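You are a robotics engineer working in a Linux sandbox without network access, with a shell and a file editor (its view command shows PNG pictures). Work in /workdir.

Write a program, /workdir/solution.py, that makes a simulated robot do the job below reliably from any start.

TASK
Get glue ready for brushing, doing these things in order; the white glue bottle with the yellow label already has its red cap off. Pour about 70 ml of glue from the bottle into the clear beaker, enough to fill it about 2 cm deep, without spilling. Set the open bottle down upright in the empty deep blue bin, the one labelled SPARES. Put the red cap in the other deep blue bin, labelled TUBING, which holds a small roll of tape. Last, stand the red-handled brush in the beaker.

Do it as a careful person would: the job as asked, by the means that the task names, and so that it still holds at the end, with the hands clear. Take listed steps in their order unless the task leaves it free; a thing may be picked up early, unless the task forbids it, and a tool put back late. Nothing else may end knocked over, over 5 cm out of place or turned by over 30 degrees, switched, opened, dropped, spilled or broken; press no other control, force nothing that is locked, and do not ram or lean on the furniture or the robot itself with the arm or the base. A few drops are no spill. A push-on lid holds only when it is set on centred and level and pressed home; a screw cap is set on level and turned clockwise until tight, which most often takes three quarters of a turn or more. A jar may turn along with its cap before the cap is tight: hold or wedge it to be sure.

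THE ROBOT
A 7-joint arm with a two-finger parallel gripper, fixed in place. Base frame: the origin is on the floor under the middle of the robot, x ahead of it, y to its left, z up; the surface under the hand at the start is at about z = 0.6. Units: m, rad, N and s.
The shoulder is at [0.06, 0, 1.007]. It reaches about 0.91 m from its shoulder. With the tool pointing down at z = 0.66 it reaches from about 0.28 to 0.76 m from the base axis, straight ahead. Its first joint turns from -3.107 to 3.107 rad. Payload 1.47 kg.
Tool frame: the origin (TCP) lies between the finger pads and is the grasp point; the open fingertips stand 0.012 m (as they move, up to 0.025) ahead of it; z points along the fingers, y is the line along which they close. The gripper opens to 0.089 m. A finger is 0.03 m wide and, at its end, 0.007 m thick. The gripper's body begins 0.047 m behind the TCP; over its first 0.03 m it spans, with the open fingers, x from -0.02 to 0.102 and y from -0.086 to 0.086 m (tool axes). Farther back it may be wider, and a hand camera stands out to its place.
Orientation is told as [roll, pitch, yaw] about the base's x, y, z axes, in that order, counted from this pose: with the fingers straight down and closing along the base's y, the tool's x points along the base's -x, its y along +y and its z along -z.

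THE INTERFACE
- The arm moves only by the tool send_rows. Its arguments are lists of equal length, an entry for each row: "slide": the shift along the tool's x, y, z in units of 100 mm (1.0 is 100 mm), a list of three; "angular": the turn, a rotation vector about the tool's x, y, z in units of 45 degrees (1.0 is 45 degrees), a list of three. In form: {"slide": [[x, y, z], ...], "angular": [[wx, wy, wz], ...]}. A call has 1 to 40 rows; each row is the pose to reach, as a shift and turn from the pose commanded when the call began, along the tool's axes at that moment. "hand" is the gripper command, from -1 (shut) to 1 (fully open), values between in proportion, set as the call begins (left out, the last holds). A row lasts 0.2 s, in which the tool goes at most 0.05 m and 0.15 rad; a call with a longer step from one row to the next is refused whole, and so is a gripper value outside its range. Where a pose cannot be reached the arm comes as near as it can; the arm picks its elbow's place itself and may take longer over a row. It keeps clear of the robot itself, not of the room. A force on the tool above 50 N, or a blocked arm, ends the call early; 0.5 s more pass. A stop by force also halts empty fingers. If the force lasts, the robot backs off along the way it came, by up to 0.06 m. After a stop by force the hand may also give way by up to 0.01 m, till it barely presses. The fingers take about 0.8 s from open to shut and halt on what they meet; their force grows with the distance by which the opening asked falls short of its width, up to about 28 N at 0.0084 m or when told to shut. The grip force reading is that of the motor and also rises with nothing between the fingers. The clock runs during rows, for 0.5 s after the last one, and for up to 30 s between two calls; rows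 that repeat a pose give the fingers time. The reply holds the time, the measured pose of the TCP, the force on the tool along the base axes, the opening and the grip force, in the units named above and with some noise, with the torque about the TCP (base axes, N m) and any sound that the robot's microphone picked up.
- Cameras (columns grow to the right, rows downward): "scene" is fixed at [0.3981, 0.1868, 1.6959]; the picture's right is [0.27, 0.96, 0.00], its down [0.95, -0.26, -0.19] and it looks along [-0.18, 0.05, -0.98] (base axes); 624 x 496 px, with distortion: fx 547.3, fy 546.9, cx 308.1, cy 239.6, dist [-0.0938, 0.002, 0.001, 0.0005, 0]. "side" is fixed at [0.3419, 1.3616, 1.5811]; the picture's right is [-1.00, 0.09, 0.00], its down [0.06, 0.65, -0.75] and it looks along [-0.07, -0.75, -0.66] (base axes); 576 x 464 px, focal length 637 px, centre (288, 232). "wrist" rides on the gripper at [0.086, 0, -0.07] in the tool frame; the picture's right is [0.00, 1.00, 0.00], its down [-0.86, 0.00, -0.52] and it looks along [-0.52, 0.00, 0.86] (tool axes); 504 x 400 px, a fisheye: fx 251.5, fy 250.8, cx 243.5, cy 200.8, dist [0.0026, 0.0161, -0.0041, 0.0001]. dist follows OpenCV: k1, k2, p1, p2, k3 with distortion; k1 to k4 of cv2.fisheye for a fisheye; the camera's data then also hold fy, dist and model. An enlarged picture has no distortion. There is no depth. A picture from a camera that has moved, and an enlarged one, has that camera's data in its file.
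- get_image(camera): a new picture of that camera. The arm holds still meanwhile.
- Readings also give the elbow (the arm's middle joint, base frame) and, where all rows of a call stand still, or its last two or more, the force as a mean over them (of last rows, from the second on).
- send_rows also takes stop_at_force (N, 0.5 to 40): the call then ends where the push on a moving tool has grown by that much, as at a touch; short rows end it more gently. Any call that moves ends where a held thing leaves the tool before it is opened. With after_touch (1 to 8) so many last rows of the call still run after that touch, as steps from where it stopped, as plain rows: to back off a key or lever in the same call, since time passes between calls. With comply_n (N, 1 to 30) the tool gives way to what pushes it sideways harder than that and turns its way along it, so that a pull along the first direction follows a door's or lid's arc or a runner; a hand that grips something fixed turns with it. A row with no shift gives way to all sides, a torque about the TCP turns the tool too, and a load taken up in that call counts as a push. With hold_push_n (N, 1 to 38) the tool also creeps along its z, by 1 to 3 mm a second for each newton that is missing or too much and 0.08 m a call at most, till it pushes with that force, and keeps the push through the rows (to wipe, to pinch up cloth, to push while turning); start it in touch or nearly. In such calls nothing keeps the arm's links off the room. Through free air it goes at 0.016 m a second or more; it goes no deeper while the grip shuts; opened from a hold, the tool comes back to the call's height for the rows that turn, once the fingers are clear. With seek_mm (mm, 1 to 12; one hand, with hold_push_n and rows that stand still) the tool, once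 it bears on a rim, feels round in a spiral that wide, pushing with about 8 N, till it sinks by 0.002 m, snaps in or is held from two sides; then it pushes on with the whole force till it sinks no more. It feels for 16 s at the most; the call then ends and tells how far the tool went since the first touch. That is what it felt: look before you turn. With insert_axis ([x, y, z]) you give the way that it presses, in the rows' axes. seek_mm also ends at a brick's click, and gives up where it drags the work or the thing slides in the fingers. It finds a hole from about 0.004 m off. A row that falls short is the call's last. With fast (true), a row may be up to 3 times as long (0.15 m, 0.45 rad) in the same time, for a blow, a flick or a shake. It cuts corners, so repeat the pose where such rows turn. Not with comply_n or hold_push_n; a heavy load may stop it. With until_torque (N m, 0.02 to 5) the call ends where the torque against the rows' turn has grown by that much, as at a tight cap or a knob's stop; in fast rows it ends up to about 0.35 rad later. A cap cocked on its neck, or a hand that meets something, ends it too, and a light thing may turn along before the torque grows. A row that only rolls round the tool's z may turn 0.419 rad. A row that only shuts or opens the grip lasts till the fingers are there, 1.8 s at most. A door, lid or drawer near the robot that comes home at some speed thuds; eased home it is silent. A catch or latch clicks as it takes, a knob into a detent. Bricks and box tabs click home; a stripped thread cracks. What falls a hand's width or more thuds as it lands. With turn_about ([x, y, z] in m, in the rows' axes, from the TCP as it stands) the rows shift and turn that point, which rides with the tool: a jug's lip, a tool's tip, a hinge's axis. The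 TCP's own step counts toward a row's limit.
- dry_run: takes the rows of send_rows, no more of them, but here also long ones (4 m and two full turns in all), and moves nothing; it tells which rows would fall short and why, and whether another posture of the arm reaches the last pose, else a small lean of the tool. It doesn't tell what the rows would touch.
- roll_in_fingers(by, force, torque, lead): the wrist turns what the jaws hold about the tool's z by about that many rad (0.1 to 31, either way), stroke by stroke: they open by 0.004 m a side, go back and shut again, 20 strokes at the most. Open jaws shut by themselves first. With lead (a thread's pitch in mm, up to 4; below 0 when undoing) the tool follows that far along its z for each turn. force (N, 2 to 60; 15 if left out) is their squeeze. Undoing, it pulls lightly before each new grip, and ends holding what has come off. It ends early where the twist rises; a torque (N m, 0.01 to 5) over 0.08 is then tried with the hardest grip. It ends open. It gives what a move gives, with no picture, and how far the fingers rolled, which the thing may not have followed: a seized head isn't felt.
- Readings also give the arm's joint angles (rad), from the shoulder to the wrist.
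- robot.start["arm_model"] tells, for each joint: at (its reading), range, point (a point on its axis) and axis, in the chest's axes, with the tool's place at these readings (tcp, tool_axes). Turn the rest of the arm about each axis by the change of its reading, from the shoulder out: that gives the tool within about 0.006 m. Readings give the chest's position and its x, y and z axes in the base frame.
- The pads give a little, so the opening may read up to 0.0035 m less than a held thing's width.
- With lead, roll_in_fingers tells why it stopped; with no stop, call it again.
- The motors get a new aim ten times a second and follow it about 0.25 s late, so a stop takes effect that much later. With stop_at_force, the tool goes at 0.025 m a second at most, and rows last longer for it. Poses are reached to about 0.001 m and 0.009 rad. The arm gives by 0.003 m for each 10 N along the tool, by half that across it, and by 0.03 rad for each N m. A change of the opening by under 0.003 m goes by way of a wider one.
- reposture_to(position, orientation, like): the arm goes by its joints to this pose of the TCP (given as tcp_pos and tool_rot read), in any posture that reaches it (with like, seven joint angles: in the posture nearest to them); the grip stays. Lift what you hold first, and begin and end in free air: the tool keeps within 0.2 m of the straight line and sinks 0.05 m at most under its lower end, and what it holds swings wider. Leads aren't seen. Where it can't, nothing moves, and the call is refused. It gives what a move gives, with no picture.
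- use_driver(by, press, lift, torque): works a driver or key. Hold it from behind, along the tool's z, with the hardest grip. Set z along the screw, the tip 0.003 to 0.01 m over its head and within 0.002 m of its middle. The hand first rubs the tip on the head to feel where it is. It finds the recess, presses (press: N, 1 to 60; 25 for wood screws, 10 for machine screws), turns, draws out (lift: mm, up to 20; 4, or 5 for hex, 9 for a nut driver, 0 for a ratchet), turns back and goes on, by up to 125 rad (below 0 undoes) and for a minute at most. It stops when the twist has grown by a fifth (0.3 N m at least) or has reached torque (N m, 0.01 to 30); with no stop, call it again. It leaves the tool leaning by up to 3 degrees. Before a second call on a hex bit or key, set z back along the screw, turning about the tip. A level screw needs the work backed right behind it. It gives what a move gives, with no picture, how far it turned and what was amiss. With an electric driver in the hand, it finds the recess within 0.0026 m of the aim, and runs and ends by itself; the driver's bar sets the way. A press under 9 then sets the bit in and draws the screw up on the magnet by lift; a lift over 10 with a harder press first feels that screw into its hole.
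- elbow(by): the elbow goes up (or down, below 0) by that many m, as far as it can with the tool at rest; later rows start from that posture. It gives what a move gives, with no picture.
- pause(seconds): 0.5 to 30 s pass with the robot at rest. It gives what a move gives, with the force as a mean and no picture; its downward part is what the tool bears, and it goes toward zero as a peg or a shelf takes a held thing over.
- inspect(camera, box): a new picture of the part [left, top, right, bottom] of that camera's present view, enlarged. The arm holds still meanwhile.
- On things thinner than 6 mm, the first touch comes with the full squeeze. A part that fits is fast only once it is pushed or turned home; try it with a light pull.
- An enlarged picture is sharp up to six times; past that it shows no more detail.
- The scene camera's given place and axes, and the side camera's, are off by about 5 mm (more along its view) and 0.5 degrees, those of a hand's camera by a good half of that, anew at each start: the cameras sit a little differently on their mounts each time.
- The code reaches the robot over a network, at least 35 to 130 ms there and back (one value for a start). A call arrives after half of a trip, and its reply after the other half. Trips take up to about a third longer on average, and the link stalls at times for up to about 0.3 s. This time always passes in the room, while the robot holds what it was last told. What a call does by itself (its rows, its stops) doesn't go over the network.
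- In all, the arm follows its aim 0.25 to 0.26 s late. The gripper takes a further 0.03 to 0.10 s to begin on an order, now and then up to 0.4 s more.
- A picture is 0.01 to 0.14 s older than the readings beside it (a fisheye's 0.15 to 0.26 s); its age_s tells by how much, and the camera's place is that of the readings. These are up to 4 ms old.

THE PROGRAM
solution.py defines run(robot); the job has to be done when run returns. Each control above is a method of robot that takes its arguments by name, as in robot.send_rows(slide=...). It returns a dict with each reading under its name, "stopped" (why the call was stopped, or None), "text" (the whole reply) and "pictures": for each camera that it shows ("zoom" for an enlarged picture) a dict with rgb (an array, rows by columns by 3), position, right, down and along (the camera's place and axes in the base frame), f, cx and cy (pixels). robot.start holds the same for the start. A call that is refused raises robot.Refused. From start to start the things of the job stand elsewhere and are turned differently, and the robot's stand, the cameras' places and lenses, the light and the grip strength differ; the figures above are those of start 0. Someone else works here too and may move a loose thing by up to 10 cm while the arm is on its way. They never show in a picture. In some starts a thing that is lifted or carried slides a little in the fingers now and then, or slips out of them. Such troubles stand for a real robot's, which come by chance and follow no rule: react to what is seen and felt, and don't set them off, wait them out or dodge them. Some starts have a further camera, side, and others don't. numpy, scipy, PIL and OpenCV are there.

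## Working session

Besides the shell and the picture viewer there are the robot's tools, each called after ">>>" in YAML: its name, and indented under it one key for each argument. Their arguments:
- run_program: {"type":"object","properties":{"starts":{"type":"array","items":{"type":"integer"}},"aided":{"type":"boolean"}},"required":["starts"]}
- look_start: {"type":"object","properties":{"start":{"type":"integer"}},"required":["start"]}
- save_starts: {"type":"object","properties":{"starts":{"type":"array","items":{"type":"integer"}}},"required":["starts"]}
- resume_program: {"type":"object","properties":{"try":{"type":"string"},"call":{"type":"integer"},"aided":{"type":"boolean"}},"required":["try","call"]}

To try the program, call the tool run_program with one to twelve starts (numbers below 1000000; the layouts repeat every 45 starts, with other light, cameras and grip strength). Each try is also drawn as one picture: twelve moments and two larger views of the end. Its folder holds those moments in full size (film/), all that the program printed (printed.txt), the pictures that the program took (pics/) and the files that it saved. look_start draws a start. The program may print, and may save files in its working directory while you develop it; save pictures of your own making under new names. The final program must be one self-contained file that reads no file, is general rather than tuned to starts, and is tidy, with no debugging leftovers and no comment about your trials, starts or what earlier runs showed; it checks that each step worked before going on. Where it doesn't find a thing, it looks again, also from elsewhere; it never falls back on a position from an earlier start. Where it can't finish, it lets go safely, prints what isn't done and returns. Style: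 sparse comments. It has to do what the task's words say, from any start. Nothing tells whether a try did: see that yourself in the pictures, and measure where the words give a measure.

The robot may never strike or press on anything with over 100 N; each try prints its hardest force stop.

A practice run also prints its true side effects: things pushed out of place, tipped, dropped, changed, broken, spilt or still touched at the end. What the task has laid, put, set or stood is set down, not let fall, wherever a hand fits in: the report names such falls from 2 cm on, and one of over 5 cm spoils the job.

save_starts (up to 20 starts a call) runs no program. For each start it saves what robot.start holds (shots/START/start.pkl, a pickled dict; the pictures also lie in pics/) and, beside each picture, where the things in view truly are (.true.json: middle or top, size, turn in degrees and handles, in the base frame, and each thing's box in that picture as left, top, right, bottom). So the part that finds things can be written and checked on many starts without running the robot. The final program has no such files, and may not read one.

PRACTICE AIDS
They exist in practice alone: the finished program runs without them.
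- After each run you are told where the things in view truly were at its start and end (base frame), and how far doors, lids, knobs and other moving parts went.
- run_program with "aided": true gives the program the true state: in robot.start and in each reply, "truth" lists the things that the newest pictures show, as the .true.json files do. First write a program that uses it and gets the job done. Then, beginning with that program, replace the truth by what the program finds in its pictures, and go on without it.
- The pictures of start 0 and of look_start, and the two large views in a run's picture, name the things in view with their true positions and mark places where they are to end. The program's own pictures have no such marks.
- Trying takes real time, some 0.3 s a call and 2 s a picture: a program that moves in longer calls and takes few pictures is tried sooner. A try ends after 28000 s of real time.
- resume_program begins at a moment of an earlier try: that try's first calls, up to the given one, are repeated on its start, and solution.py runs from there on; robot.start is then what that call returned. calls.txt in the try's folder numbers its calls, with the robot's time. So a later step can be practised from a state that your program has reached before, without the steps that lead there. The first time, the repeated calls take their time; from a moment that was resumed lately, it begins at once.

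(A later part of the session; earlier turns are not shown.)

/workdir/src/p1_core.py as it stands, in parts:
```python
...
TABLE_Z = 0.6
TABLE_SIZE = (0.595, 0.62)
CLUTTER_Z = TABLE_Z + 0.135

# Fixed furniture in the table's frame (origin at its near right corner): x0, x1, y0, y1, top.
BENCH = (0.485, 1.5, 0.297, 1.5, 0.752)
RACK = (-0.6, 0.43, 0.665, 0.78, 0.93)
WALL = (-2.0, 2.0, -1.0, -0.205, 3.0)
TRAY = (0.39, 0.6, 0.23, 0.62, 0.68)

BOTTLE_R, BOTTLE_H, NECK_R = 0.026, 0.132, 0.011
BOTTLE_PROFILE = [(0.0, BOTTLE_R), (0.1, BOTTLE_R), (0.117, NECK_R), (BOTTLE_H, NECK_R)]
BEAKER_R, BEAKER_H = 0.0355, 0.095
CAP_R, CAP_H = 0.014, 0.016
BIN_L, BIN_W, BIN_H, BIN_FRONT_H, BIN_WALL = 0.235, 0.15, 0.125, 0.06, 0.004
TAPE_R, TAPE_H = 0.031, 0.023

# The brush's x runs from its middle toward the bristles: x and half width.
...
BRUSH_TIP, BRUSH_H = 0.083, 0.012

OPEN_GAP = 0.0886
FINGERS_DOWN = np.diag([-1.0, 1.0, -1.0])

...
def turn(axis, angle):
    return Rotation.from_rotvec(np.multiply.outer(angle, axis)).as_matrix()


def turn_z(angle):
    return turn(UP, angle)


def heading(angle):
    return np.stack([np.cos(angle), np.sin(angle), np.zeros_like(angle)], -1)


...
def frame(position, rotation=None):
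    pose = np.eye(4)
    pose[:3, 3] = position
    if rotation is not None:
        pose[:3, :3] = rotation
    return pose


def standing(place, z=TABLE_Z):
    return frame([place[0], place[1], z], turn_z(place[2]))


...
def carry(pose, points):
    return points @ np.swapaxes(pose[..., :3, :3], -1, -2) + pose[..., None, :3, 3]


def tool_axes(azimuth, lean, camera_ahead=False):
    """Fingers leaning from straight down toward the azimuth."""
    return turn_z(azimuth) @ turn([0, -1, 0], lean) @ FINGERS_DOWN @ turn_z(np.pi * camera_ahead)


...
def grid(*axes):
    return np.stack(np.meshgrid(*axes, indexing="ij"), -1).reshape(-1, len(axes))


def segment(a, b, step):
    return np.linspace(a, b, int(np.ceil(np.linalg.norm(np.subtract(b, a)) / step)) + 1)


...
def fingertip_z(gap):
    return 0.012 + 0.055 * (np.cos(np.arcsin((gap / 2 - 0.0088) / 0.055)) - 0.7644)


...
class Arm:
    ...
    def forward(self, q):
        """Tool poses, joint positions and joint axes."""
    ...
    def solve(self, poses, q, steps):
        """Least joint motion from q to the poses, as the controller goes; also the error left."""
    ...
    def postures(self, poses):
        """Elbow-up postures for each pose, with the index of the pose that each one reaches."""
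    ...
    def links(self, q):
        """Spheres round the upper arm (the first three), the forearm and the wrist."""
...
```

```bash
cd /workdir; cat exp/base.py exp/kin.py; cat solution.py; cat tmp/o2.txt; python tmp/lay.py | head -45
```

```text
import numpy as np, pickle, time
from scipy.spatial.transform import Rotation as Rot
R0=np.diag([-1.,1,-1])
def rot(rpy): return Rot.from_euler('xyz',rpy).as_matrix()@R0
def rpy(R): return Rot.from_matrix(R@R0.T).as_euler('xyz')
def toolR(az,tilt,roll=0):
    return Rot.from_euler('z',az).as_matrix()@Rot.from_euler('y',-tilt).as_matrix()@R0@Rot.from_euler('z',roll).as_matrix()
def project(c,P):
    P=np.asarray(P,float); d=P-np.asarray(c['position'])
    x=d@np.asarray(c['right']);y=d@np.asarray(c['down']);z=d@np.asarray(c['along'])
    m=c.get('model');f=c['f'];fy=c.get('fy',f)
    if m=='fisheye':
        r=np.hypot(x,y)+1e-12;t=np.arctan2(r,z);k=c['dist'];t2=t*t
        s=t*(1+t2*(k[0]+t2*(k[1]+t2*(k[2]+t2*k[3]))))/r
        a,b=x*s,y*s
    else:
        a,b=x/z,y/z
        if 'dist' in c:
            k1,k2,p1,p2,k3=c['dist'];r2=a*a+b*b;s=1+r2*(k1+r2*(k2+r2*k3))
            a,b=a*s+2*p1*a*b+p2*(r2+2*a*a),b*s+p1*(r2+2*b*b)+2*p2*a*b
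    return np.stack([f*a+c['cx'],fy*b+c['cy']],-1)
class X:
    def __init__(s,robot):
        s.r=robot;s.last=robot.start;s.p=np.array(s.last['tcp_pos']);s.R=rot(s.last['tool_rot']);s.log=[];s.cams=dict(robot.start['pictures'])
        s.truth={t['name']:t for t in robot.start.get('truth',[])} if isinstance(robot.start.get('truth'),list) else robot.start.get('truth')
    def call(s,name,tag='',**k):
        o=getattr(s.r,name)(**k)
        if 'tcp_pos' in o: s.last=o
        s.log.append((name,tag,k,o));return o
    def path(s,poses,tag='',**k):
        for i in range(0,len(poses),40):
            ch=poses[i:i+40]
            sl=[(s.R.T@(p-s.p)/0.1).tolist() for p,R in ch];an=[(Rot.from_matrix(s.R.T@R).as_rotvec()/(np.pi/4)).tolist() for p,R in ch]
            o=s.call('send_rows',tag,slide=sl,angular=an,**k);s.p,s.R=ch[-1]
            if o['stopped']:
                print('STOP',tag,o['text']);s.p=np.array(o['tcp_pos']);s.R=rot(o['tool_rot']);break
        return o
    def line(s,p,R=None,v=0.04,w=0.12,hold=0):
        p=np.array(p,float);R=s.R if R is None else R
        rv=Rot.from_matrix(s.R.T@R).as_rotvec();n=int(max(1,np.ceil(np.linalg.norm(p-s.p)/v),np.ceil(np.linalg.norm(rv)/w)))
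        return [(s.p+(p-s.p)*k/n,s.R@Rot.from_rotvec(rv*k/n).as_matrix()) for k in range(1,n+1)]+[(p,R)]*hold
    def go(s,p,R=None,v=0.04,w=0.12,tag='',hold=0,**k): return s.path(s.line(p,R,v,w,hold),tag,**k)
    def zoom(s,cam,P,half,tag=''):
        c=s.cams[cam]
        if cam=='wrist':
            c=s.call('get_image',tag,camera='wrist')['pictures']['wrist']
        u,v=project(c,P);H,W=c['rgb'].shape[:2]
        box=[int(max(0,u-half)),int(max(0,v-half)),int(min(W,u+half)),int(min(H,v+half))]
        return s.call('inspect',tag,camera=cam,box=box)
    def save(s): pickle.dump(s.log,open('log.pkl','wb'))
class Arm:
    def __init__(s,start):
        m=start['arm_model'];C=np.array(start['chest axes']).T;o=np.array(start['chest position'])
        s.at=np.array(m['at']);s.lo,s.hi=np.array(m['range']).T
        s.pt=np.array(m['point'])@C.T+o;ax=np.array(m['axis'])@C.T;s.ax=ax/np.linalg.norm(ax,axis=1,keepdims=True)
        s.tcp=C@np.array(m['tcp'])+o;s.R=Rot.from_matrix(C@np.array(m['tool_axes']).T).as_matrix()
        s.K=np.array([[[0,-a[2],a[1]],[a[2],0,-a[0]],[-a[1],a[0],0]] for a in s.ax]);s.K2=s.K@s.K
    def fk(s,q):
        q=np.atleast_2d(q);n=len(q);R=np.tile(np.eye(3),(n,1,1));t=np.zeros((n,3));P=np.zeros((n,7,3));A=np.zeros((n,7,3))
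        d=q-s.at;si=np.sin(d);co=1-np.cos(d)
        for j in range(7):
            P[:,j]=R@s.pt[j]+t;A[:,j]=R@s.ax[j]
            R=R@(np.eye(3)+si[:,j,None,None]*s.K[j]+co[:,j,None,None]*s.K2[j]);t=P[:,j]-R@s.pt[j]
        return R@s.tcp+t,R@s.R,P,A
    def ik(s,p,R,q,it=30,rest=None,k=0.0,W=None):
        q=np.atleast_2d(q).copy()
        for i in range(it):
            p0,R0_,P,A=s.fk(q)
            e=np.concatenate([p-p0,0.3*Rot.from_matrix(R@R0_.transpose(0,2,1)).as_rotvec()],1)
            J=np.concatenate([np.cross(A,p0[:,None]-P),0.3*A],2).transpose(0,2,1)
            Jt=J.transpose(0,2,1) if W is None else J.transpose(0,2,1)*W[:,None]
            Ji=Jt@np.linalg.inv(J@Jt+1e-5*np.eye(6))
            d=(Ji@e[...,None])[...,0]
            if k and i<it-3:
                z=k*(rest-q);d+=z-(Ji@(J@z[...,None]))[...,0]
            d*=np.minimum(1,0.4/np.maximum(abs(d).max(1,keepdims=True),1e-9))
            q=np.clip(q+d,s.lo,s.hi)
        return q,np.linalg.norm(e,axis=1)
import numpy as np, pickle, time
from scipy.spatial.transform import Rotation as Rot
R0=np.diag([-1.,1,-1])
def rot(rpy): return Rot.from_euler('xyz',rpy).as_matrix()@R0
def rpy(R): return Rot.from_matrix(R@R0.T).as_euler('xyz')
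def toolR(az,tilt,roll=0):
    return Rot.from_euler('z',az).as_matrix()@Rot.from_euler('y',-tilt).as_matrix()@R0@Rot.from_euler('z',roll).as_matrix()
def project(c,P):
    P=np.asarray(P,float); d=P-np.asarray(c['position'])
    x=d@np.asarray(c['right']);y=d@np.asarray(c['down']);z=d@np.asarray(c['along'])
    m=c.get('model');f=c['f'];fy=c.get('fy',f)
    if m=='fisheye':
        r=np.hypot(x,y)+1e-12;t=np.arctan2(r,z);k=c['dist'];t2=t*t
        s=t*(1+t2*(k[0]+t2*(k[1]+t2*(k[2]+t2*k[3]))))/r
        a,b=x*s,y*s
    else:
        a,b=x/z,y/z
        if 'dist' in c:
            k1,k2,p1,p2,k3=c['dist'];r2=a*a+b*b;s=1+r2*(k1+r2*(k2+r2*k3))
            a,b=a*s+2*p1*a*b+p2*(r2+2*a*a),b*s+p1*(r2+2*b*b)+2*p2*a*b
    return np.stack([f*a+c['cx'],fy*b+c['cy']],-1)
class X:
    def __init__(s,robot):
        s.r=robot;s.last=robot.start;s.p=np.array(s.last['tcp_pos']);s.R=rot(s.last['tool_rot']);s.log=[];s.cams=dict(robot.start['pictures'])
        s.truth={t['name']:t for t in robot.start.get('truth',[])} if isinstance(robot.start.get('truth'),list) else robot.start.get('truth')
    def call(s,name,tag='',**k):
        o=getattr(s.r,name)(**k)
        if 'tcp_pos' in o: s.last=o
        s.log.append((name,tag,k,o));return o
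    def path(s,poses,tag='',**k):
        for i in range(0,len(poses),40):
            ch=poses[i:i+40]
            sl=[(s.R.T@(p-s.p)/0.1).tolist() for p,R in ch];an=[(Rot.from_matrix(s.R.T@R).as_rotvec()/(np.pi/4)).tolist() for p,R in ch]
            o=s.call('send_rows',tag,slide=sl,angular=an,**k);s.p,s.R=ch[-1]
            if o['stopped']:
                print('STOP',tag,o['text']);s.p=np.array(o['tcp_pos']);s.R=rot(o['tool_rot']);break
        return o
    def line(s,p,R=None,v=0.04,w=0.12,hold=0):
        p=np.array(p,float);R=s.R if R is None else R
        rv=Rot.from_matrix(s.R.T@R).as_rotvec();n=int(max(1,np.ceil(np.linalg.norm(p-s.p)/v),np.ceil(np.linalg.norm(rv)/w)))
        return [(s.p+(p-s.p)*k/n,s.R@Rot.from_rotvec(rv*k/n).as_matrix()) for k in range(1,n+1)]+[(p,R)]*hold
    def go(s,p,R=None,v=0.04,w=0.12,tag='',hold=0,**k): return s.path(s.line(p,R,v,w,hold),tag,**k)
    def zoom(s,cam,P,half,tag=''):
        c=s.cams[cam]
        if cam=='wrist':
            c=s.call('get_image',tag,camera='wrist')['pictures']['wrist']
        u,v=project(c,P);H,W=c['rgb'].shape[:2]
        box=[int(max(0,u-half)),int(max(0,v-half)),int(min(W,u+half)),int(min(H,v+half))]
        return s.call('inspect',tag,camera=cam,box=box)
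    def save(s): pickle.dump(s.log,open('log.pkl','wb'))
class Arm:
    def __init__(s,start):
        m=start['arm_model'];C=np.array(start['chest axes']).T;o=np.array(start['chest position'])
        s.at=np.array(m['at']);s.lo,s.hi=np.array(m['range']).T
        s.pt=np.array(m['point'])@C.T+o;ax=np.array(m['axis'])@C.T;s.ax=ax/np.linalg.norm(ax,axis=1,keepdims=True)
        s.tcp=C@np.array(m['tcp'])+o;s.R=Rot.from_matrix(C@np.array(m['tool_axes']).T).as_matrix()
        s.K=np.array([[[0,-a[2],a[1]],[a[2],0,-a[0]],[-a[1],a[0],0]] for a in s.ax]);s.K2=s.K@s.K
    def fk(s,q):
        q=np.atleast_2d(q);n=len(q);R=np.tile(np.eye(3),(n,1,1));t=np.zeros((n,3));P=np.zeros((n,7,3));A=np.zeros((n,7,3))
        d=q-s.at;si=np.sin(d);co=1-np.cos(d)
        for j in range(7):
            P[:,j]=R@s.pt[j]+t;A[:,j]=R@s.ax[j]
            R=R@(np.eye(3)+si[:,j,None,None]*s.K[j]+co[:,j,None,None]*s.K2[j]);t=P[:,j]-R@s.pt[j]
        return R@s.tcp+t,R@s.R,P,A
    def ik(s,p,R,q,it=30,rest=None,k=0.0,W=None):
        q=np.atleast_2d(q).copy()
        for i in range(it):
            p0,R0_,P,A=s.fk(q)
            e=np.concatenate([p-p0,0.3*Rot.from_matrix(R@R0_.transpose(0,2,1)).as_rotvec()],1)
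            J=np.concatenate([np.cross(A,p0[:,None]-P),0.3*A],2).transpose(0,2,1)
            Jt=J.transpose(0,2,1) if W is None else J.transpose(0,2,1)*W[:,None]
            Ji=Jt@np.linalg.inv(J@Jt+1e-5*np.eye(6))
            d=(Ji@e[...,None])[...,0]
            if k and i<it-3:
                z=k*(rest-q);d+=z-(Ji@(J@z[...,None]))[...,0]
            d*=np.minimum(1,0.4/np.maximum(abs(d).max(1,keepdims=True),1e-9))
            q=np.clip(q+d,s.lo,s.hi)
        return q,np.linalg.norm(e,axis=1)
def run(robot):
    x=X(robot)
    try:
        c=np.array([0.334,0.276,0])
        Q=Rot.from_euler('z',45,degrees=True).as_matrix()
        def W(a,b,z): return Q@np.array([a,b,z])+[0.06,0,0]
        for p in [W(.57,.34,.66),W(.39,.29,.66),W(.76,.27,.64)]:
            x.zoom('scene',p,62);x.zoom('side',p,80)
        for p,R in [(W(.40,.05,.9),toolR(np.pi/4,0)),(W(.45,.25,.88),toolR(np.pi/4,0)),(W(.57,.34,.82),toolR(np.pi/4,0)),(W(.55,.33,.80),toolR(3*np.pi/4,0)),(W(.39,.28,.80),toolR(3*np.pi/4,0))]:
            x.go(p,R);x.call('get_image',camera='wrist')
        o=x.call('inspect',camera='wrist',box=[100,50,400,300]);print({k:(v.shape if k=='rgb' else v) for k,v in o['pictures']['zoom'].items()},o['text'])
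        for g in [0.028,0.052,0.0]:
            x.go(x.p,hand=g/0.0443-1,hold=6);x.call('get_image',camera='wrist')
    finally: x.save()
30 sh[-4.2  0.6  6.9] [4.1 7.4]   0 1.00 t1.00 [4.9 7.3]   0 1.00 t0.00 table 45.5 1.04 capx 51 y -253 t2.3
31 sh[-3.4  3.2  4.2] [-1.7  5. ]  -0 1.00 t1.00 [-3.   3.6]  -0 1.00 t0.01 table 45.1 0.80 capx 90 y -196 t2.1
32 sh[-0.5  0.9 -0.3] [3.8 5. ]-180 1.00 t1.00 [2.7 4.2]-180 0.94 t0.00 table 45.2 0.98 capx 59 y -147 t2.3
33 sh[-3.9  0.1  3.1] [-4.1 -3. ]   0 1.00 t1.00 [-3.6 -3. ]   0 1.00 t0.02 table 44.9 1.03 capx 32 y -200 t2.4
34 sh[-5.8 -0.4  3.8] [9.8 7.9]   0 1.00 t0.00 [9.5 7.3]  -0 1.00 t1.00 table 45.4 0.77 capx 49 y -157 t2.8
35 sh[-2.2 -0.8  1.1] [7.3 3. ]  -1 1.00 t1.00 [6.3 0.5]  -0 1.00 t0.02 table 44.5 1.04 capx 62 y -195 t2.4
36 sh[ 0.6 -0.2  0.5] [ 1.8 -2.8]  -0 1.00 t0.01 [ 7.3 -3.5]  -0 0.95 t1.00 table 44.8 0.87 capx 64 y -251 t2.4
37 sh[ 0.9  0.4 -2.5] [-2.  -2.2]  -0 1.00 t1.00 [-2.7 -1.2]  -1 1.00 t0.02 table 44.9 1.14 capx 69 y -144 t2.6
38 sh[ 5.4  0.8 -6.9] [21.  -0.3]  -1 1.00 t0.00 [21.3  1. ]  -1 1.00 t1.00 table 44.8 0.81 capx 59 y -204 t2.3
39 sh[-0.4  1.1 -2.7] [-3.7 -2.5]  -0 1.00 t0.05 [-2.2 -2. ]   0 0.99 t1.00 table 45.6 1.04 capx 65 y -158 t2.5
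40 sh[-1.8  3.8 -3.2] [4.9 5.3]   0 1.00 t0.01 [4.2 6.3]  -0 0.98 t0.99 table 45.0 1.02 capx 20 y -251 t3.0
41 sh[-2.8  4.5 -3.7] [4.1 5.8]  -0 0.98 t0.99 [3.3 5.1]   1 0.91 t0.01 table 44.7 1.06 capx 23 y -193 t2.8
42 sh[-4.6  1.3  4.4] [-1.1  0. ]  -0 0.94 t1.00 [-16.5  14.8] 180 0.91 t0.06 table 44.8 0.96 capx 100 y -200 t2.6
43 sh[-7.  -1.9  0.8] [ 37.8 -20.9] -90 0.88 t1.00 [-5.7 -5. ]   1 0.79 t0.07 table -44.7 1.06 capx 63 y -206 t2.3
44 sh[-1.   3.1  0.4] [-0.5 13. ]  -0 1.00 t0.99 [-0.6 12. ]   0 0.85 t0.04 table 46.3 0.99 capx 67 y -214 t2.5
45 sh[-1.4  1.9 -2.6] [-2.5 -4.1]  -0 1.00 t0.00 [-3.7 -4.4]  -1 1.00 t1.00 table 45.0 1.09 capx 67 y -203 t2.9
46 sh[-1.7  0.5  0.7] [-3.   3.8]-180 1.00 t0.01 [-2.4  2.3]  -0 1.00 t1.00 table 45.2 0.89 capx 60 y -201 t2.1
47 sh[ 1.9  1.6 -6. ] [ 1.1 -7.8]-180 1.00 t1.00 [-4.5 -3. ]   0 1.00 t0.00 table 45.4 1.05 capx 65 y -252 t2.5
48 sh[-1.6  1.  -1.1] [13.9 -2. ]   0 1.00 t0.99 [12.5 -0.7]  -0 0.90 t0.08 table 46.0 0.85 capx 66 y -217 t2.6
49 sh[-4.6  2.1  2.2] [-7.2  9.5]   0 1.00 t0.00 [70.6 18.7]  91 0.61 t0.30 table 45.6 0.94 capx 64 y -203 t1.9
50 sh[-0.8  0.2  1.6] [-7.3  1.3]  -0 1.00 t1.00 [-6.5  1.5]  -1 0.96 t0.00 table 45.4 1.07 capx 67 y -149 t2.3
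51 sh[-4.2  0.8  4.4] [-0.8  0.1]-180 1.00 t0.02 [ 11.5 -11.6] 180 1.00 t1.00 table 45.1 1.10 capx 66 y -203 t2.2
52 sh[ 2.3 -1.9 -4.7] [ -3.5 -14. ]   0 1.00 t1.00 [ -3.3 -13.4]  -0 1.00 t0.00 table 0.0 0.96 capx 66 y -204 t2.9
53 sh[ 0.5  0.  -0.6] [-2.3  8.9]   0 1.00 t0.01 [58.6 10.1] -90 0.88 t0.56 table 45.0 0.96 capx 58 y -245 t2.3
54 sh[-0.2  4.1 -4.8] [ 3.5 10.8]  -0 1.00 t0.00 [ 3.8 10.8]  -0 1.00 t1.00 table 45.5 0.87 capx 22 y -155 t2.6
55 sh[-3.4 -2.1 -1.9] [10.6 -0.2]   0 1.00 t1.00 [10.8 -0.2]   0 1.00 t0.00 table 44.8 0.94 capx 57 y -149 t2.7
56 sh[-3.4  3.9  3.1] [ 5.  -1.3]   0 1.00 t0.00 [5.5 0.4]  -0 1.00 t0.99 table 45.0 0.91 capx 61 y -203 t2.2
57 sh[-2.   2.  -0.1] [ 2.5 -1. ]   0 1.00 t0.00 [ 2.8 -1.2]  -0 1.00 t1.00 table 0.1 0.96 capx 62 y -150 t2.1
58 sh[-0.7  1.3 -1.4] [-5.6  3.8]  -0 1.00 t0.01 [-4.1  7.9]  -0 1.00 t1.00 table 45.0 0.99 capx 65 y -197 t2.3
59 sh[-3.6 -2.3  0.5] [12.4 -0.8]   0 1.00 t0.01 [12.5  0.8]  -0 1.00 t1.00 table 44.8 0.93 capx 57 y -152 t2.5
[-1.8  1.  -0.2] [2.6 1.8 3.3]
 0 y 45 S bot(0.28,-0.12) bea(0.46, 0.15) cap(0.26, 0.03) bru(0.63,-0.12) -151 (0.29, 0.35)-180 (0.49, 0.37) 176  tcp(0.35, 0.36) z0.600 0.052 [0.06 0.  ]1.007
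 1 y 45 S bot(0.49, 0.01) bea(0.63,-0.12) cap(0.36,-0.14) bru(0.77,-0.01)  174 (0.39, 0.18)-180 (0.59, 0.20) 165  tcp(0.48,-0.08) z0.600 0.052 [0.06 0.  ]1.0072
 2 y 45 S bot(0.46,-0.15) bea(0.66, 0.10) cap(0.31,-0.03) bru(0.71,-0.09) -130 (0.34, 0.28)-180 (0.51, 0.29)-180  tcp(0.46,-0.15) z0.600 0.052 [0.06 0.  ]1.007
 3 y 45 S bot(0.36,-0.09) bea(0.81, 0.09) cap(0.36,-0.03) bru(0.71,-0.09)  -16 (0.39, 0.29)-180 (0.57, 0.34)   5  tcp(0.32,-0.25) z0.600 0.052 [0.06 0.  ]1.0071
 4 y 45 S bot(0.29, 0.20) bea(0.39,-0.02) cap(0.31, 0.05) bru(0.65, 0.00)   29 (0.35, 0.37)-180 (0.51, 0.37)-180  tcp(0.40,-0.08) z0.600 0.052 [0.06 0.  ]1.0068
 5 y 45 S bot(0.40, 0.11) bea(0.61, 0.02) cap(0.36, 0.03) bru(0.73,-0.00)  -66 (0.39, 0.35)-180 (0.59, 0.28) -17  tcp(0.35, 0.35) z0.600 0.052 [0.06 0.  ]1.007
 6 y 45 S bot(0.54, 0.12) bea(0.64, 0.00) cap(0.36,-0.02) bru(0.66, 0.12) -180 (0.39, 0.30)-180 (0.59, 0.29)  -3  tcp(0.38, 0.23) z0.600 0.052 [0.06 0.  ]1.007
 7 y  0 S bot(0.27,-0.11) bea(0.46, 0.06) cap(0.24,-0.03) bru(0.63,-0.03)   10 (0.28, 0.29)-180 (0.47, 0.31)-170  tcp(0.31, 0.13) z0.600 0.052 [0.06 0.  ]1.007
 8 y 45 S bot(0.41,-0.10) bea(0.46, 0.02) cap(0.31,-0.01) bru(0.67,-0.09)   37 (0.34, 0.31)-180 (0.51, 0.31)-180  tcp(0.30,-0.27) z0.600 0.052 [0.06 0.  ]1.007
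 9 y 45 S bot(0.30, 0.06) bea(0.46, 0.06) cap(0.26,-0.03) bru(0.73, 0.03)  -99 (0.30, 0.29)-180 (0.50, 0.31)-177  tcp(0.29, 0.22) z0.600 0.052 [0.06 0.  ]1.0069
10 y 45 S bot(0.61, 0.06) bea(0.57, 0.18) cap(0.31, 0.04) bru(0.71,-0.01)   71 (0.34, 0.36)-180 (0.53, 0.38)   9  tcp(0.34, 0.38) z0.600 0.052 [0.06 0.  ]1.0071
11 y 45 S bot(0.39,-0.13) bea(0.35, 0.11) cap(0.31,-0.04) bru(0.67,-0.07)  -59 (0.35, 0.28)-180 (0.55, 0.27)  17  tcp(0.26, 0.35) z0.600 0.052 [0.06 0.  ]1.0069
12 y  0 S bot(0.28,-0.08) bea(0.26, 0.13) cap(0.24, 0.04) bru(0.73,-0.09)   54 (0.28, 0.36)-180 (0.45, 0.36)-180  tcp(0.21, 0.34) z0.600 0.052 [0.06 0.  ]1.0069
13 y 45 S bot(0.37, 0.03) bea(0.58,-0.00) cap(0.36,-0.11) bru(0.82,-0.02)  158 (0.39, 0.21)-180 (0.63, 0.28)   1  tcp(0.34,-0.21) z0.600 0.052 [0.06 0.  ]1.0072
14 y 45 S bot(0.41, 0.12) bea(0.72, 0.03) cap(0.31,-0.00) bru(0.48,-0.04)    0 (0.34, 0.32)-180 (0.51, 0.32)-180  tcp(0.42, 0.21) z0.600 0.052 [0.06 0.  ]1.0071
15 y 45 S bot(0.39, 0.01) bea(0.59,-0.11) cap(0.36,-0.12) bru(0.74,-0.06)  -88 (0.39, 0.20)-180 (0.56, 0.20)-180  tcp(0.39,-0.27) z0.600 0.052 [0.06 0.  ]1.0072
16 y 45 S bot(0.43, 0.03) bea(0.45, 0.15) cap(0.26,-0.03) bru(0.61, 0.02)   97 (0.30, 0.29)-180 (0.48, 0.38)  -6  tcp(0.37,-0.02) z0.600 0.052 [0.06 0.  ]1.0069
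17 y 45 S bot(0.46,-0.06) bea(0.58,-0.10) cap(0.31, 0.02) bru(0.76, 0.01)  140 (0.34, 0.34)-180 (0.51, 0.34)-180  tcp(0.36,-0.18) z0.600 0.052 [0.06 0.  ]1.0068
18 y  0 S bot(0.27, 0.04) bea(0.39,-0.13) cap(0.24,-0.02) bru(0.55, 0.12)  174 (0.28, 0.30)-180 (0.45, 0.30)-180  tcp(0.39,-0.09) z0.600 0.052 [0.06 0.  ]1.0071
19 y 45 S bot(0.38, 0.11) bea(0.73,-0.07) cap(0.31, 0.04) bru(0.56,-0.07) -156 (0.34, 0.36)-180 (0.54, 0.32) 169  tcp(0.35,-0.15) z0.600 0.052 [0.06 0.  ]1.007
20 y 45 S bot(0.37,-0.11) bea(0.65, 0.09) cap(0.31,-0.01) bru(0.70,-0.05)  -41 (0.34, 0.31)-180 (0.51, 0.31)-180  tcp(0.45,-0.11) z0.600 0.052 [0.06 0.  ]1.0069
21 y 45 S bot(0.39,-0.11) bea(0.51,-0.08) cap(0.26,-0.11) bru(0.69,-0.08)   13 (0.29, 0.21)-180 (0.47, 0.21)  -7  tcp(0.26,-0.31) z0.600 0.052 [0.06 0.  ]1.0069
22 y 45 S bot(0.43, 0.07) bea(0.67, 0.16) cap(0.36, 0.09) bru(0.68,-0.00) -146 (0.39, 0.41)-180 (0.56, 0.41)-180  tcp(0.45,-0.15) z0.600 0.052 [0.06 0.  ]1.007
23 y 45 S bot(0.54,-0.01) bea(0.63,-0.10) cap(0.36,-0.14) bru(0.79,-0.07)  -17 (0.39, 0.18)-180 (0.62, 0.21)-174  tcp(0.31, 0.30) z0.600 0.052 [0.06 0.  ]1.0069
24 y 45 S bot(0.38,-0.11) bea(0.58, 0.07) cap(0.31, 0.01) bru(0.56,-0.08)   16 (0.35, 0.33)-180 (0.51, 0.33)-180  tcp(0.31,-0.25) z0.600 0.052 [0.06 0.  ]1.0072
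25 y 45 S bot(0.40, 0.11) bea(0.49,-0.04) cap(0.26,-0.04) bru(0.71,-0.02)   85 (0.29, 0.28)-180 (0.46, 0.28)-180  tcp(0.38, 0.17) z0.600 0.052 [0.06 0.  ]1.0071
26 y 45 S bot(0.52, 0.11) bea(0.71,-0.10) cap(0.31,-0.08) bru(0.75, 0.01) -178 (0.35, 0.24)-180 (0.52, 0.35)-179  tcp(0.36, 0.22) z0.600 0.052 [0.06 0.  ]1.0071
27 y 45 S bot(0.40, 0.08) bea(0.37,-0.03) cap(0.26,-0.03) bru(0.74, 0.02)  -58 (0.29, 0.29)-180 (0.50, 0.28) -10  tcp(0.37, 0.36) z0.600 0.052 [0.06 0.  ]1.0069
28 y 45 S bot(0.38, 0.05) bea(0.53,-0.03) cap(0.31,-0.07) bru(0.76,-0.05) -149 (0.34, 0.25)-180 (0.57, 0.35)   6  tcp(0.35, 0.34) z0.600 0.052 [0.06 0.  ]1.007
29 y  0 S bot(0.42, 0.14) bea(0.45,-0.12) cap(0.24, 0.01) bru(0.58, 0.04)   79 (0.28, 0.33)-180 (0.45, 0.33)-180  tcp(0.47, 0.04) z0.600 0.052 [0.06 0.  ]1.0069
30 y 45 S bot(0.38, 0.05) bea(0.70,-0.15) cap(0.31,-0.04) bru(0.68, 0.06)  -81 (0.34, 0.28)-180 (0.51, 0.28)-180  tcp(0.42,-0.03) z0.600 0.052 [0.06 0.  ]1.007
31 y 45 S bot(0.35,-0.01) bea(0.58,-0.12) cap(0.38,-0.08) bru(0.77, 0.03) -161 (0.42, 0.24)-180 (0.61, 0.25)-176  tcp(0.37,-0.30) z0.600 0.052 [0.06 0.  ]1.0071
32 y 45 S bot(0.35,-0.03) bea(0.43, 0.11) cap(0.31, 0.08) bru(0.71, 0.00)   97 (0.35, 0.40)-180 (0.51, 0.40)-180  tcp(0.41, 0.11) z0.600 0.052 [0.06 0.  ]1.0071
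33 y 45 S bot(0.35, 0.08) bea(0.47,-0.10) cap(0.27,-0.08) bru(0.73,-0.04)  -17 (0.31, 0.24)-180 (0.48, 0.24)-180  tcp(0.29,-0.20) z0.600 0.052 [0.06 0.  ]1.007
34 y 45 S bot(0.45, 0.20) bea(0.55, 0.01) cap(0.31, 0.05) bru(0.67, 0.11)   63 (0.35, 0.37)-180 (0.51, 0.37)-180  tcp(0.38,-0.15) z0.600 0.052 [0.06 0.  ]1.007
35 y 45 S bot(0.34,-0.04) bea(0.51, 0.01) cap(0.31,-0.14) bru(0.78,-0.05) -126 (0.34, 0.19)-180 (0.51, 0.19)-180  tcp(0.43, 0.12) z0.600 0.052 [0.06 0.  ]1.0071
36 y 45 S bot(0.29,-0.12) bea(0.42, 0.04) cap(0.31,-0.04) bru(0.61,-0.05) -112 (0.34, 0.28)-180 (0.55, 0.28)  12  tcp(0.37,-0.30) z0.600 0.052 [0.06 0.  ]1.0069
37 y 45 S bot(0.56,-0.07) bea(0.50, 0.03) cap(0.31,-0.07) bru(0.73,-0.01)   -8 (0.34, 0.25)-180 (0.54, 0.34)  -3  tcp(0.43, 0.00) z0.600 0.052 [0.06 0.  ]1.0071
38 y 45 S bot(0.40,-0.06) bea(0.49, 0.12) cap(0.31, 0.03) bru(0.69, 0.00)   93 (0.34, 0.35)-180 (0.54, 0.32)  21  tcp(0.32,-0.14) z0.600 0.052 [0.06 0.  ]1.007
39 y 45 S bot(0.49, 0.13) bea(0.64,-0.02) cap(0.36, 0.08) bru(0.72, 0.15) -109 (0.39, 0.40)-180 (0.59, 0.40)-170  tcp(0.29, 0.26) z0.600 0.052 [0.06 0.  ]1.007
40 y 45 S bot(0.40,-0.02) bea(0.63, 0.00) cap(0.27,-0.13) bru(0.65,-0.14) -102 (0.30, 0.19)-180 (0.47, 0.19)-180  tcp(0.47,-0.12) z0.600 0.052 [0.06 0.  ]1.0069
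41 y 45 S bot(0.34,-0.12) bea(0.49,-0.08) cap(0.27,-0.08) bru(0.67,-0.07)   43 (0.31, 0.24)-180 (0.49, 0.23)   5  tcp(0.36, 0.02) z0.600 0.052 [0.06 0.  ]1.007
42 y 45 S bot(0.43, 0.01) bea(0.76,-0.12) cap(0.39,-0.08) bru(0.60, 0.00) -121 (0.43, 0.24)-180 (0.59, 0.32)   1  tcp(0.30, 0.24) z0.600 0.052 [0.06 0.  ]1.0069
43 y315 S bot(0.48,-0.16) bea(0.49, 0.06) cap(0.26,-0.04) bru(0.65,-0.06)   36 (0.29, 0.28)-180 (0.46, 0.28)-180  tcp(0.45, 0.06) z0.600 0.052 [0.06 0.  ]1.0068
44 y 45 S bot(0.39, 0.02) bea(0.67,-0.08) cap(0.31, 0.00) bru(0.63, 0.04) -169 (0.34, 0.32)-180 (0.51, 0.32)-180  tcp(0.39, 0.11) z0.600 0.052 [0.06 0.  ]1.0069Exception ignored on flushing sys.stdout:
BrokenPipeError: [Errno 32] Broken pipe
```

View /workdir/start0/pics/000_scene.png

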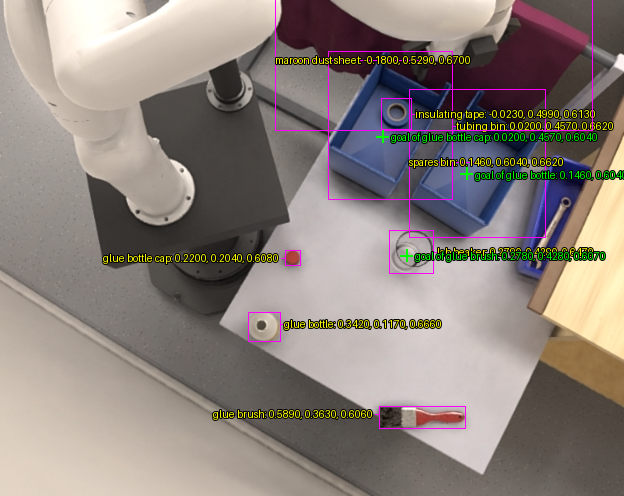

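View /workdir/start0/pics/000_side.png

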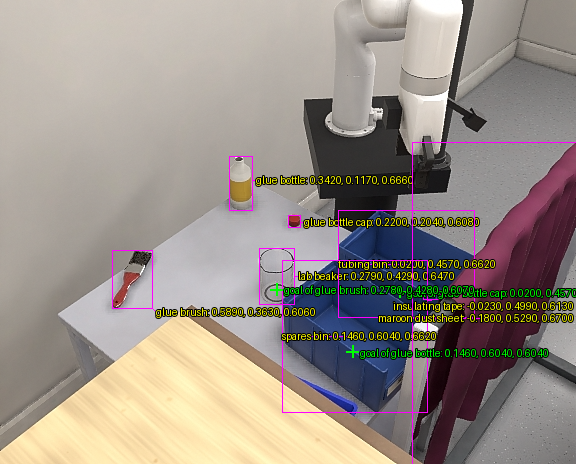

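View /workdir/start0/pics/000_wrist.png

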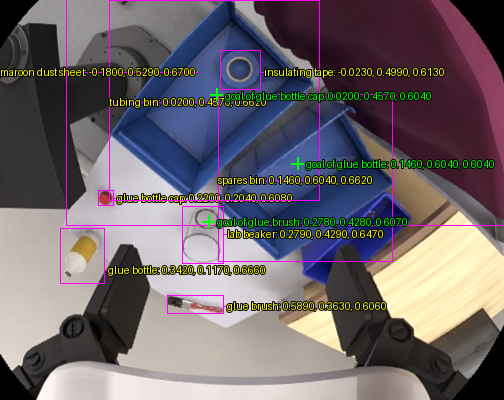

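```bash
cd /workdir; cat > src/p3_plan.py <<'EOF'

def prism(place, x0, x1, y0, y1, top, radius=0.0):
    """An upright block with rounded corners, given in the frame of a place."""
    middle = carry(standing(place), np.array([[(x0 + x1) / 2, (y0 + y1) / 2, 0.0]]))[0]
    return (*middle[:2], np.cos(place[2]), np.sin(place[2]), (x1 - x0) / 2, (y1 - y0) / 2, radius, top)


def post(place, radius, top):
    return prism((place[0], place[1], 0.0), 0, 0, 0, 0, top, radius)


def prisms_of(name, place):
    if name in BINS:
        x, y, top = BIN_L / 2, BIN_W / 2, TABLE_Z + BIN_H
        return [prism(place, -x, x, y - BIN_WALL, y, top), prism(place, -x, x, -y, BIN_WALL - y, top),
                prism(place, -x, 2 * BIN_WALL - x, -y, y, top),
                prism(place, x - BIN_WALL, x, -y, y, TABLE_Z + BIN_FRONT_H)]
    if name == "brush":
        return [prism(place, -BRUSH_TIP, BRUSH_TIP, -0.019, 0.019, TABLE_Z + BRUSH_H)]
    sizes = {"bottle": [(BOTTLE_R, 0.112), (NECK_R, BOTTLE_H)], "beaker": [(BEAKER_R, BEAKER_H)],
             "cap": [(CAP_R, CAP_H)], "tape": [(TAPE_R, TAPE_H)]}
    return [post(place, radius, TABLE_Z + height) for radius, height in sizes[name]]


def distances(prisms, centres, radii):
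    """Least distance from each set of spheres to each prism."""
    x, y, z = np.moveaxis(centres, -1, 0).astype(np.float32)
    radii = np.asarray(radii, np.float32)
    least = []
    for x0, y0, cos, sin, half_x, half_y, radius, top in np.array(prisms, np.float32):
        along = np.maximum(np.abs(cos * (x - x0) + sin * (y - y0)) - half_x, 0)
        across = np.maximum(np.abs(cos * (y - y0) - sin * (x - x0)) - half_y, 0)
        beside = np.maximum(np.sqrt(along * along + across * across) - radius, 0)
        above = np.maximum(z - top, 0)
        least.append((np.sqrt(beside * beside + above * above) - radii).min(-1))
    return np.stack(least, -1)


def hovering(poses, body):
    """The poses lifted until the body is well over everything on the table."""
    lowest = (carry(poses, body[:, :3])[..., 2] - body[:, 3]).min(-1)
    lifted = poses.copy()
    lifted[..., 2, 3] += np.maximum(HOVER_Z - lowest, 0)
    return lifted


def descents(poses, body):
    return np.linspace(hovering(poses, body), poses, 5, axis=1)


class Planner:
    """Rates paths of the tool among the things on the table and finds routes above them."""

    def __init__(self, arm, table, places):
        self.arm, self.table = arm, table
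        self.furniture = [prism(table, *box) for box in (BENCH, RACK, WALL, TRAY)]
        self.furniture += [prism((0, 0, 0), *STAND), post(POLE, 0.04, 3.0)]
        self.column = [post(arm.shoulder, 0.085, arm.shoulder[2] + 0.08)]
        self.things = [part for name, place in places.items() for part in prisms_of(name, place)]

    def _hand_gaps(self, obstacles, poses, body):
        centres = carry(poses, body[:, :3])
        over_table = (centres[..., 2] - body[:, 3])[..., body[:, 2] < -0.04].min(-1) - TABLE_Z
        return np.concatenate([distances(obstacles + self.column, centres, body[:, 3]), over_table[..., None]], -1)

    def _arm_gaps(self, obstacles, q, body):
        centres, radii = self.arm.links(q)
        over_table = (centres[..., 2] - radii).min(-1) - TABLE_Z
        hand = carry(self.arm.forward(q)[0], body[::7, :3])
        to_hand = np.linalg.norm(hand[:, :, None] - centres[:, None, :4], axis=-1) - radii[:4] - body[::7, 3:]
        return np.column_stack([distances(obstacles, centres, radii), over_table, to_hand.min((1, 2)),
                                distances(self.column, centres[:, 5:], radii[5:])])

    def rate(self, paths, body, penalty=0.0):
        """Safe ways along the paths, best first: cost, index of the path and posture at its start."""
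        obstacles = self.furniture + self.things
        wrists = paths[..., :3, 3] - 0.247 * paths[..., :3, 2] - self.arm.shoulder
        index = np.flatnonzero(np.linalg.norm(wrists, axis=-1).max(1) < 0.75)
        gaps = self._hand_gaps(obstacles, paths[index, -1], body)
        index = index[gaps.min(1) > 0.004]
        if not len(index):
            return []
        gaps = np.min([self._hand_gaps(obstacles, paths[index, k], body) for k in range(paths.shape[1])], 0)
        cost = np.full(len(paths), np.inf)
        cost[index] = np.where(gaps.min(1) > 0.004, np.exp(-gaps / 0.008).sum(1), np.inf)
        cost += penalty
        index = np.flatnonzero(np.isfinite(cost))
        if not len(index):
            return []
        first, which = self.arm.postures(paths[index, 0])
        index, q = index[which], first
        cost, strain = cost[index], np.zeros(len(index))
        for k in range(paths.shape[1] if len(index) else 0):
            before = q
            q, error = self.arm.solve(paths[index, k], q, 4)
            gaps, slack = self._arm_gaps(obstacles, q, body), self.arm.slack(q)
            here = 0.5 * np.exp(-gaps / 0.02).sum(1) + np.exp(-slack.clip(0) / 0.08) + np.abs(q - before).max(1) ** 2
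            strain = np.maximum(strain, np.where((error < 5e-4) & (slack > 0) & (gaps.min(1) > 0.005), here, np.inf))
        cost = cost + strain + 0.03 * np.abs(first[:, 2])
        return [(cost[k], index[k], first[k]) for k in np.argsort(cost) if np.isfinite(cost[k])]

    def route(self, start, goal, body, upright=None):
        """Postures to pass from start to goal; `upright` is an axis of the tool frame that has to stay up."""
        obstacles = self.furniture + [prism(self.table, 0, TABLE_SIZE[0], 0, TABLE_SIZE[1], CLUTTER_Z)]

        def gap(q):
            tool = self.arm.forward(q)[0]
            if upright is not None and (tool[:, 2, :3] @ upright).min() < np.cos(CARRY_TILT):
                return -1.0
            return min(self._hand_gaps(obstacles, tool, body).min(), self._arm_gaps(obstacles, q, body).min())

        def free(a, b):
            return gap(segment(a, b, 0.07)) > needed

        def detour(*vias):
            return np.linalg.norm(np.diff([start, *vias, goal], axis=0), axis=1).sum()

        needed = np.clip(gap(np.array([start, goal])) - 0.004, 0.0, 0.018)
        if free(start, goal):
            return [goal]
        vias = sorted(self._vias(self.arm.forward([start, goal])[0]), key=detour)[:90]
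        outward, inward = [], []
        for via in vias:
            out, back = free(start, via), free(via, goal)
            if out and back:
                return [via, goal]
            outward += [via] * bool(out)
            inward += [via] * bool(back)
        pairs = sorted(product(outward, inward), key=lambda pair: detour(*pair))[:120]
        return next(([a, b, goal] for a, b in pairs if free(a, b)), None)

    def _vias(self, ends, count=120):
        random = np.random.default_rng(0)
        poses = ends[random.integers(2, size=count)]
        poses[:, :3, :3] = turn_z(random.normal(0, 1.2, count)) @ poses[:, :3, :3]
        spots = random.uniform((0.15, 0.1, 0.25), (0.42, 0.4, 0.42), (count, 3))
        poses[:, :3, 3] = carry(standing(self.table), spots)
        return self.arm.postures(poses)[0]


def bottle_grasp(lean):
    """The tool in the bottle's frame, with the camera on the side of its x, to which it pours."""
    return frame((-0.008, 0, 0.085), tool_axes(0.0, lean, camera_ahead=True))


def low_grasp(x, axes, gap):
    """The tool with its fingertips just off the table, centred on a point of a flat thing."""
    tips = grid([-0.015, 0.015], [-gap / 2 - 0.006, gap / 2 + 0.006], [fingertip_z(gap)]) @ axes.T
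    contact = (tips[tips[:, 2] < tips[:, 2].min() + 0.012].mean(0) + tips.mean(0)) / 2
    return frame((x - contact[0], -contact[1], 0.002 - tips[:, 2].min()), axes)


def all_round(place, step=10, z=TABLE_Z):
    return np.array([standing((place[0], place[1], yaw), z) for yaw in np.radians(np.arange(0, 360, step))])


def bin_spots(place, reach_x, reach_y):
    spots = grid(np.linspace(-reach_x, reach_x, 7), np.linspace(-reach_y, reach_y, 5))
    return standing(place, BIN_FLOOR_Z) @ np.concatenate([all_round(spot, 10, 0.0) for spot in spots])


def pouring(beaker, azimuth, tilt):
    """The bottle with its lip over the beaker's middle and its side clear of the rim."""
    axes = turn_z(azimuth) @ turn([0, 1, 0], tilt)
    height = (0.028 + 0.033 * np.cos(tilt)) / np.sin(tilt)
    lip = np.array([beaker[0], beaker[1], TABLE_Z + BEAKER_H + height]) - 0.003 * heading(azimuth)
    return frame(lip - axes @ [NECK_R - 0.002, 0, BOTTLE_H], axes)


def pour_paths(beaker, grasp, body):
    tilts = np.radians([52, 60, 68, 76, 84, 92, 99])
    paths = np.array([[pouring(beaker, azimuth, tilt) for tilt in tilts] for azimuth in POUR_AZIMUTHS]) @ grasp
    top = hovering(paths[:, 0], body)
    return np.concatenate([np.stack([top, (top + paths[:, 0]) / 2], 1), paths], 1)


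def dipped(beaker):
    """The brush on the beaker's bottom, leaning toward the rim, in every direction."""
    poses = []
    for lean in np.radians([-14, 14]):
        axes = turn([0, 1, 0], np.pi / 2 + lean)
        foot = np.array([-0.009 * np.sign(lean), 0, 0.005])
        poses.append(all_round(beaker) @ frame(foot - axes @ [BRUSH_TIP, 0, BRUSH_H / 2], axes))
    return np.concatenate(poses)
EOF
python - <<'EOF'
s=open('/workdir/src/p1_core.py').read()
s=s.replace("CLUTTER_Z = TABLE_Z + 0.135\n","CLUTTER_Z = TABLE_Z + 0.135\nHOVER_Z = CLUTTER_Z + 0.04\n")
s=s.replace("TRAY = (0.39, 0.6, 0.23, 0.62, 0.68)\n","TRAY = (0.39, 0.6, 0.23, 0.62, 0.68)\n# The robot's own stand, in the base frame.\nSTAND = (-0.137, 0.165, -0.125, 0.225, 0.742)\nPOLE = (-0.1, 0.18)\n")
s=s.replace("TAPE_R, TAPE_H = 0.031, 0.023\n","BIN_FLOOR_Z = TABLE_Z + 0.004\nBINS = (\"spares\", \"tubing\")\nTAPE_R, TAPE_H = 0.031, 0.023\n")
s=s.replace("OPEN_GAP = 0.0886\n","CARRY_TILT = np.radians(58)\nPOUR_AZIMUTHS = np.radians(np.arange(0, 360, 10))\n\nOPEN_GAP = 0.0886\n")
open('/workdir/src/p1_core.py','w').write(s)
EOF
cat shots/0/pics/000_scene.true.json | python -m json.tool | head -150 | tr -d ' \n' ; echo; python - <<'EOF'
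import pickle
l=pickle.load(open('/workdir/runs/006_start3/log.pkl','rb'))
for t in l[0][3]['truth']: print(t)
EOF
```

```text
{"time_s":0.0,"things":[{"name":"gluebottle","centre":[0.342,0.117,0.666],"size":[0.052,0.052,0.132],"yaw":20.0,"tilt":0,"foot_top_z":[0.6,0.732],"box":[248,312,280,341]},{"name":"labbeaker","centre":[0.279,0.429,0.647],"size":[0.075,0.071,0.095],"yaw":-130.0,"tilt":0,"foot_top_z":[0.6,0.695],"box":[389,230,433,273]},{"name":"shelfbin","top":[0.146,0.604,0.604],"size":[0.136,0.221],"yaw":-139.0},{"name":"gluebottlecap","centre":[0.22,0.204,0.608],"size":[0.029,0.028,0.016],"yaw":-135.0,"tilt":0,"foot_top_z":[0.6,0.616],"box":[285,250,300,265]},{"name":"shelfbin","top":[0.02,0.457,0.604],"size":[0.136,0.221],"yaw":-135.0},{"name":"gluebrush","centre":[0.589,0.363,0.606],"size":[0.165,0.038,0.012],"yaw":-106.0,"tilt":0,"foot_top_z":[0.6,0.613],"handles":[[0.602,0.409,0.606]],"box":[379,406,465,428]},{"name":"tubingbin","centre":[0.02,0.457,0.662],"size":[0.15,0.235,0.125],"yaw":-135.0,"tilt":0,
{'name': 'glue bottle', 'centre': [0.379, 0.192, 0.666], 'size': [0.052, 0.052, 0.132], 'yaw': -152.0, 'tilt': 0, 'foot_top_z': [0.6, 0.732]}
{'name': 'lab beaker', 'centre': [0.567, 0.641, 0.647], 'size': [0.075, 0.071, 0.095], 'yaw': 5.0, 'tilt': 0, 'foot_top_z': [0.6, 0.695]}
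{'name': 'shelf bin', 'top': [0.221, 0.643, 0.604], 'size': [0.136, 0.221], 'yaw': 50.0}
{'name': 'glue bottle cap', 'centre': [0.332, 0.233, 0.608], 'size': [0.029, 0.028, 0.016], 'yaw': -135.0, 'tilt': 0, 'foot_top_z': [0.6, 0.616]}
{'name': 'shelf bin', 'top': [0.132, 0.486, 0.604], 'size': [0.136, 0.221], 'yaw': -135.0}
{'name': 'glue brush', 'centre': [0.625, 0.44, 0.606], 'size': [0.165, 0.038, 0.012], 'yaw': 29.0, 'tilt': 0, 'foot_top_z': [0.6, 0.613], 'handles': [[0.583, 0.416, 0.606]]}
```

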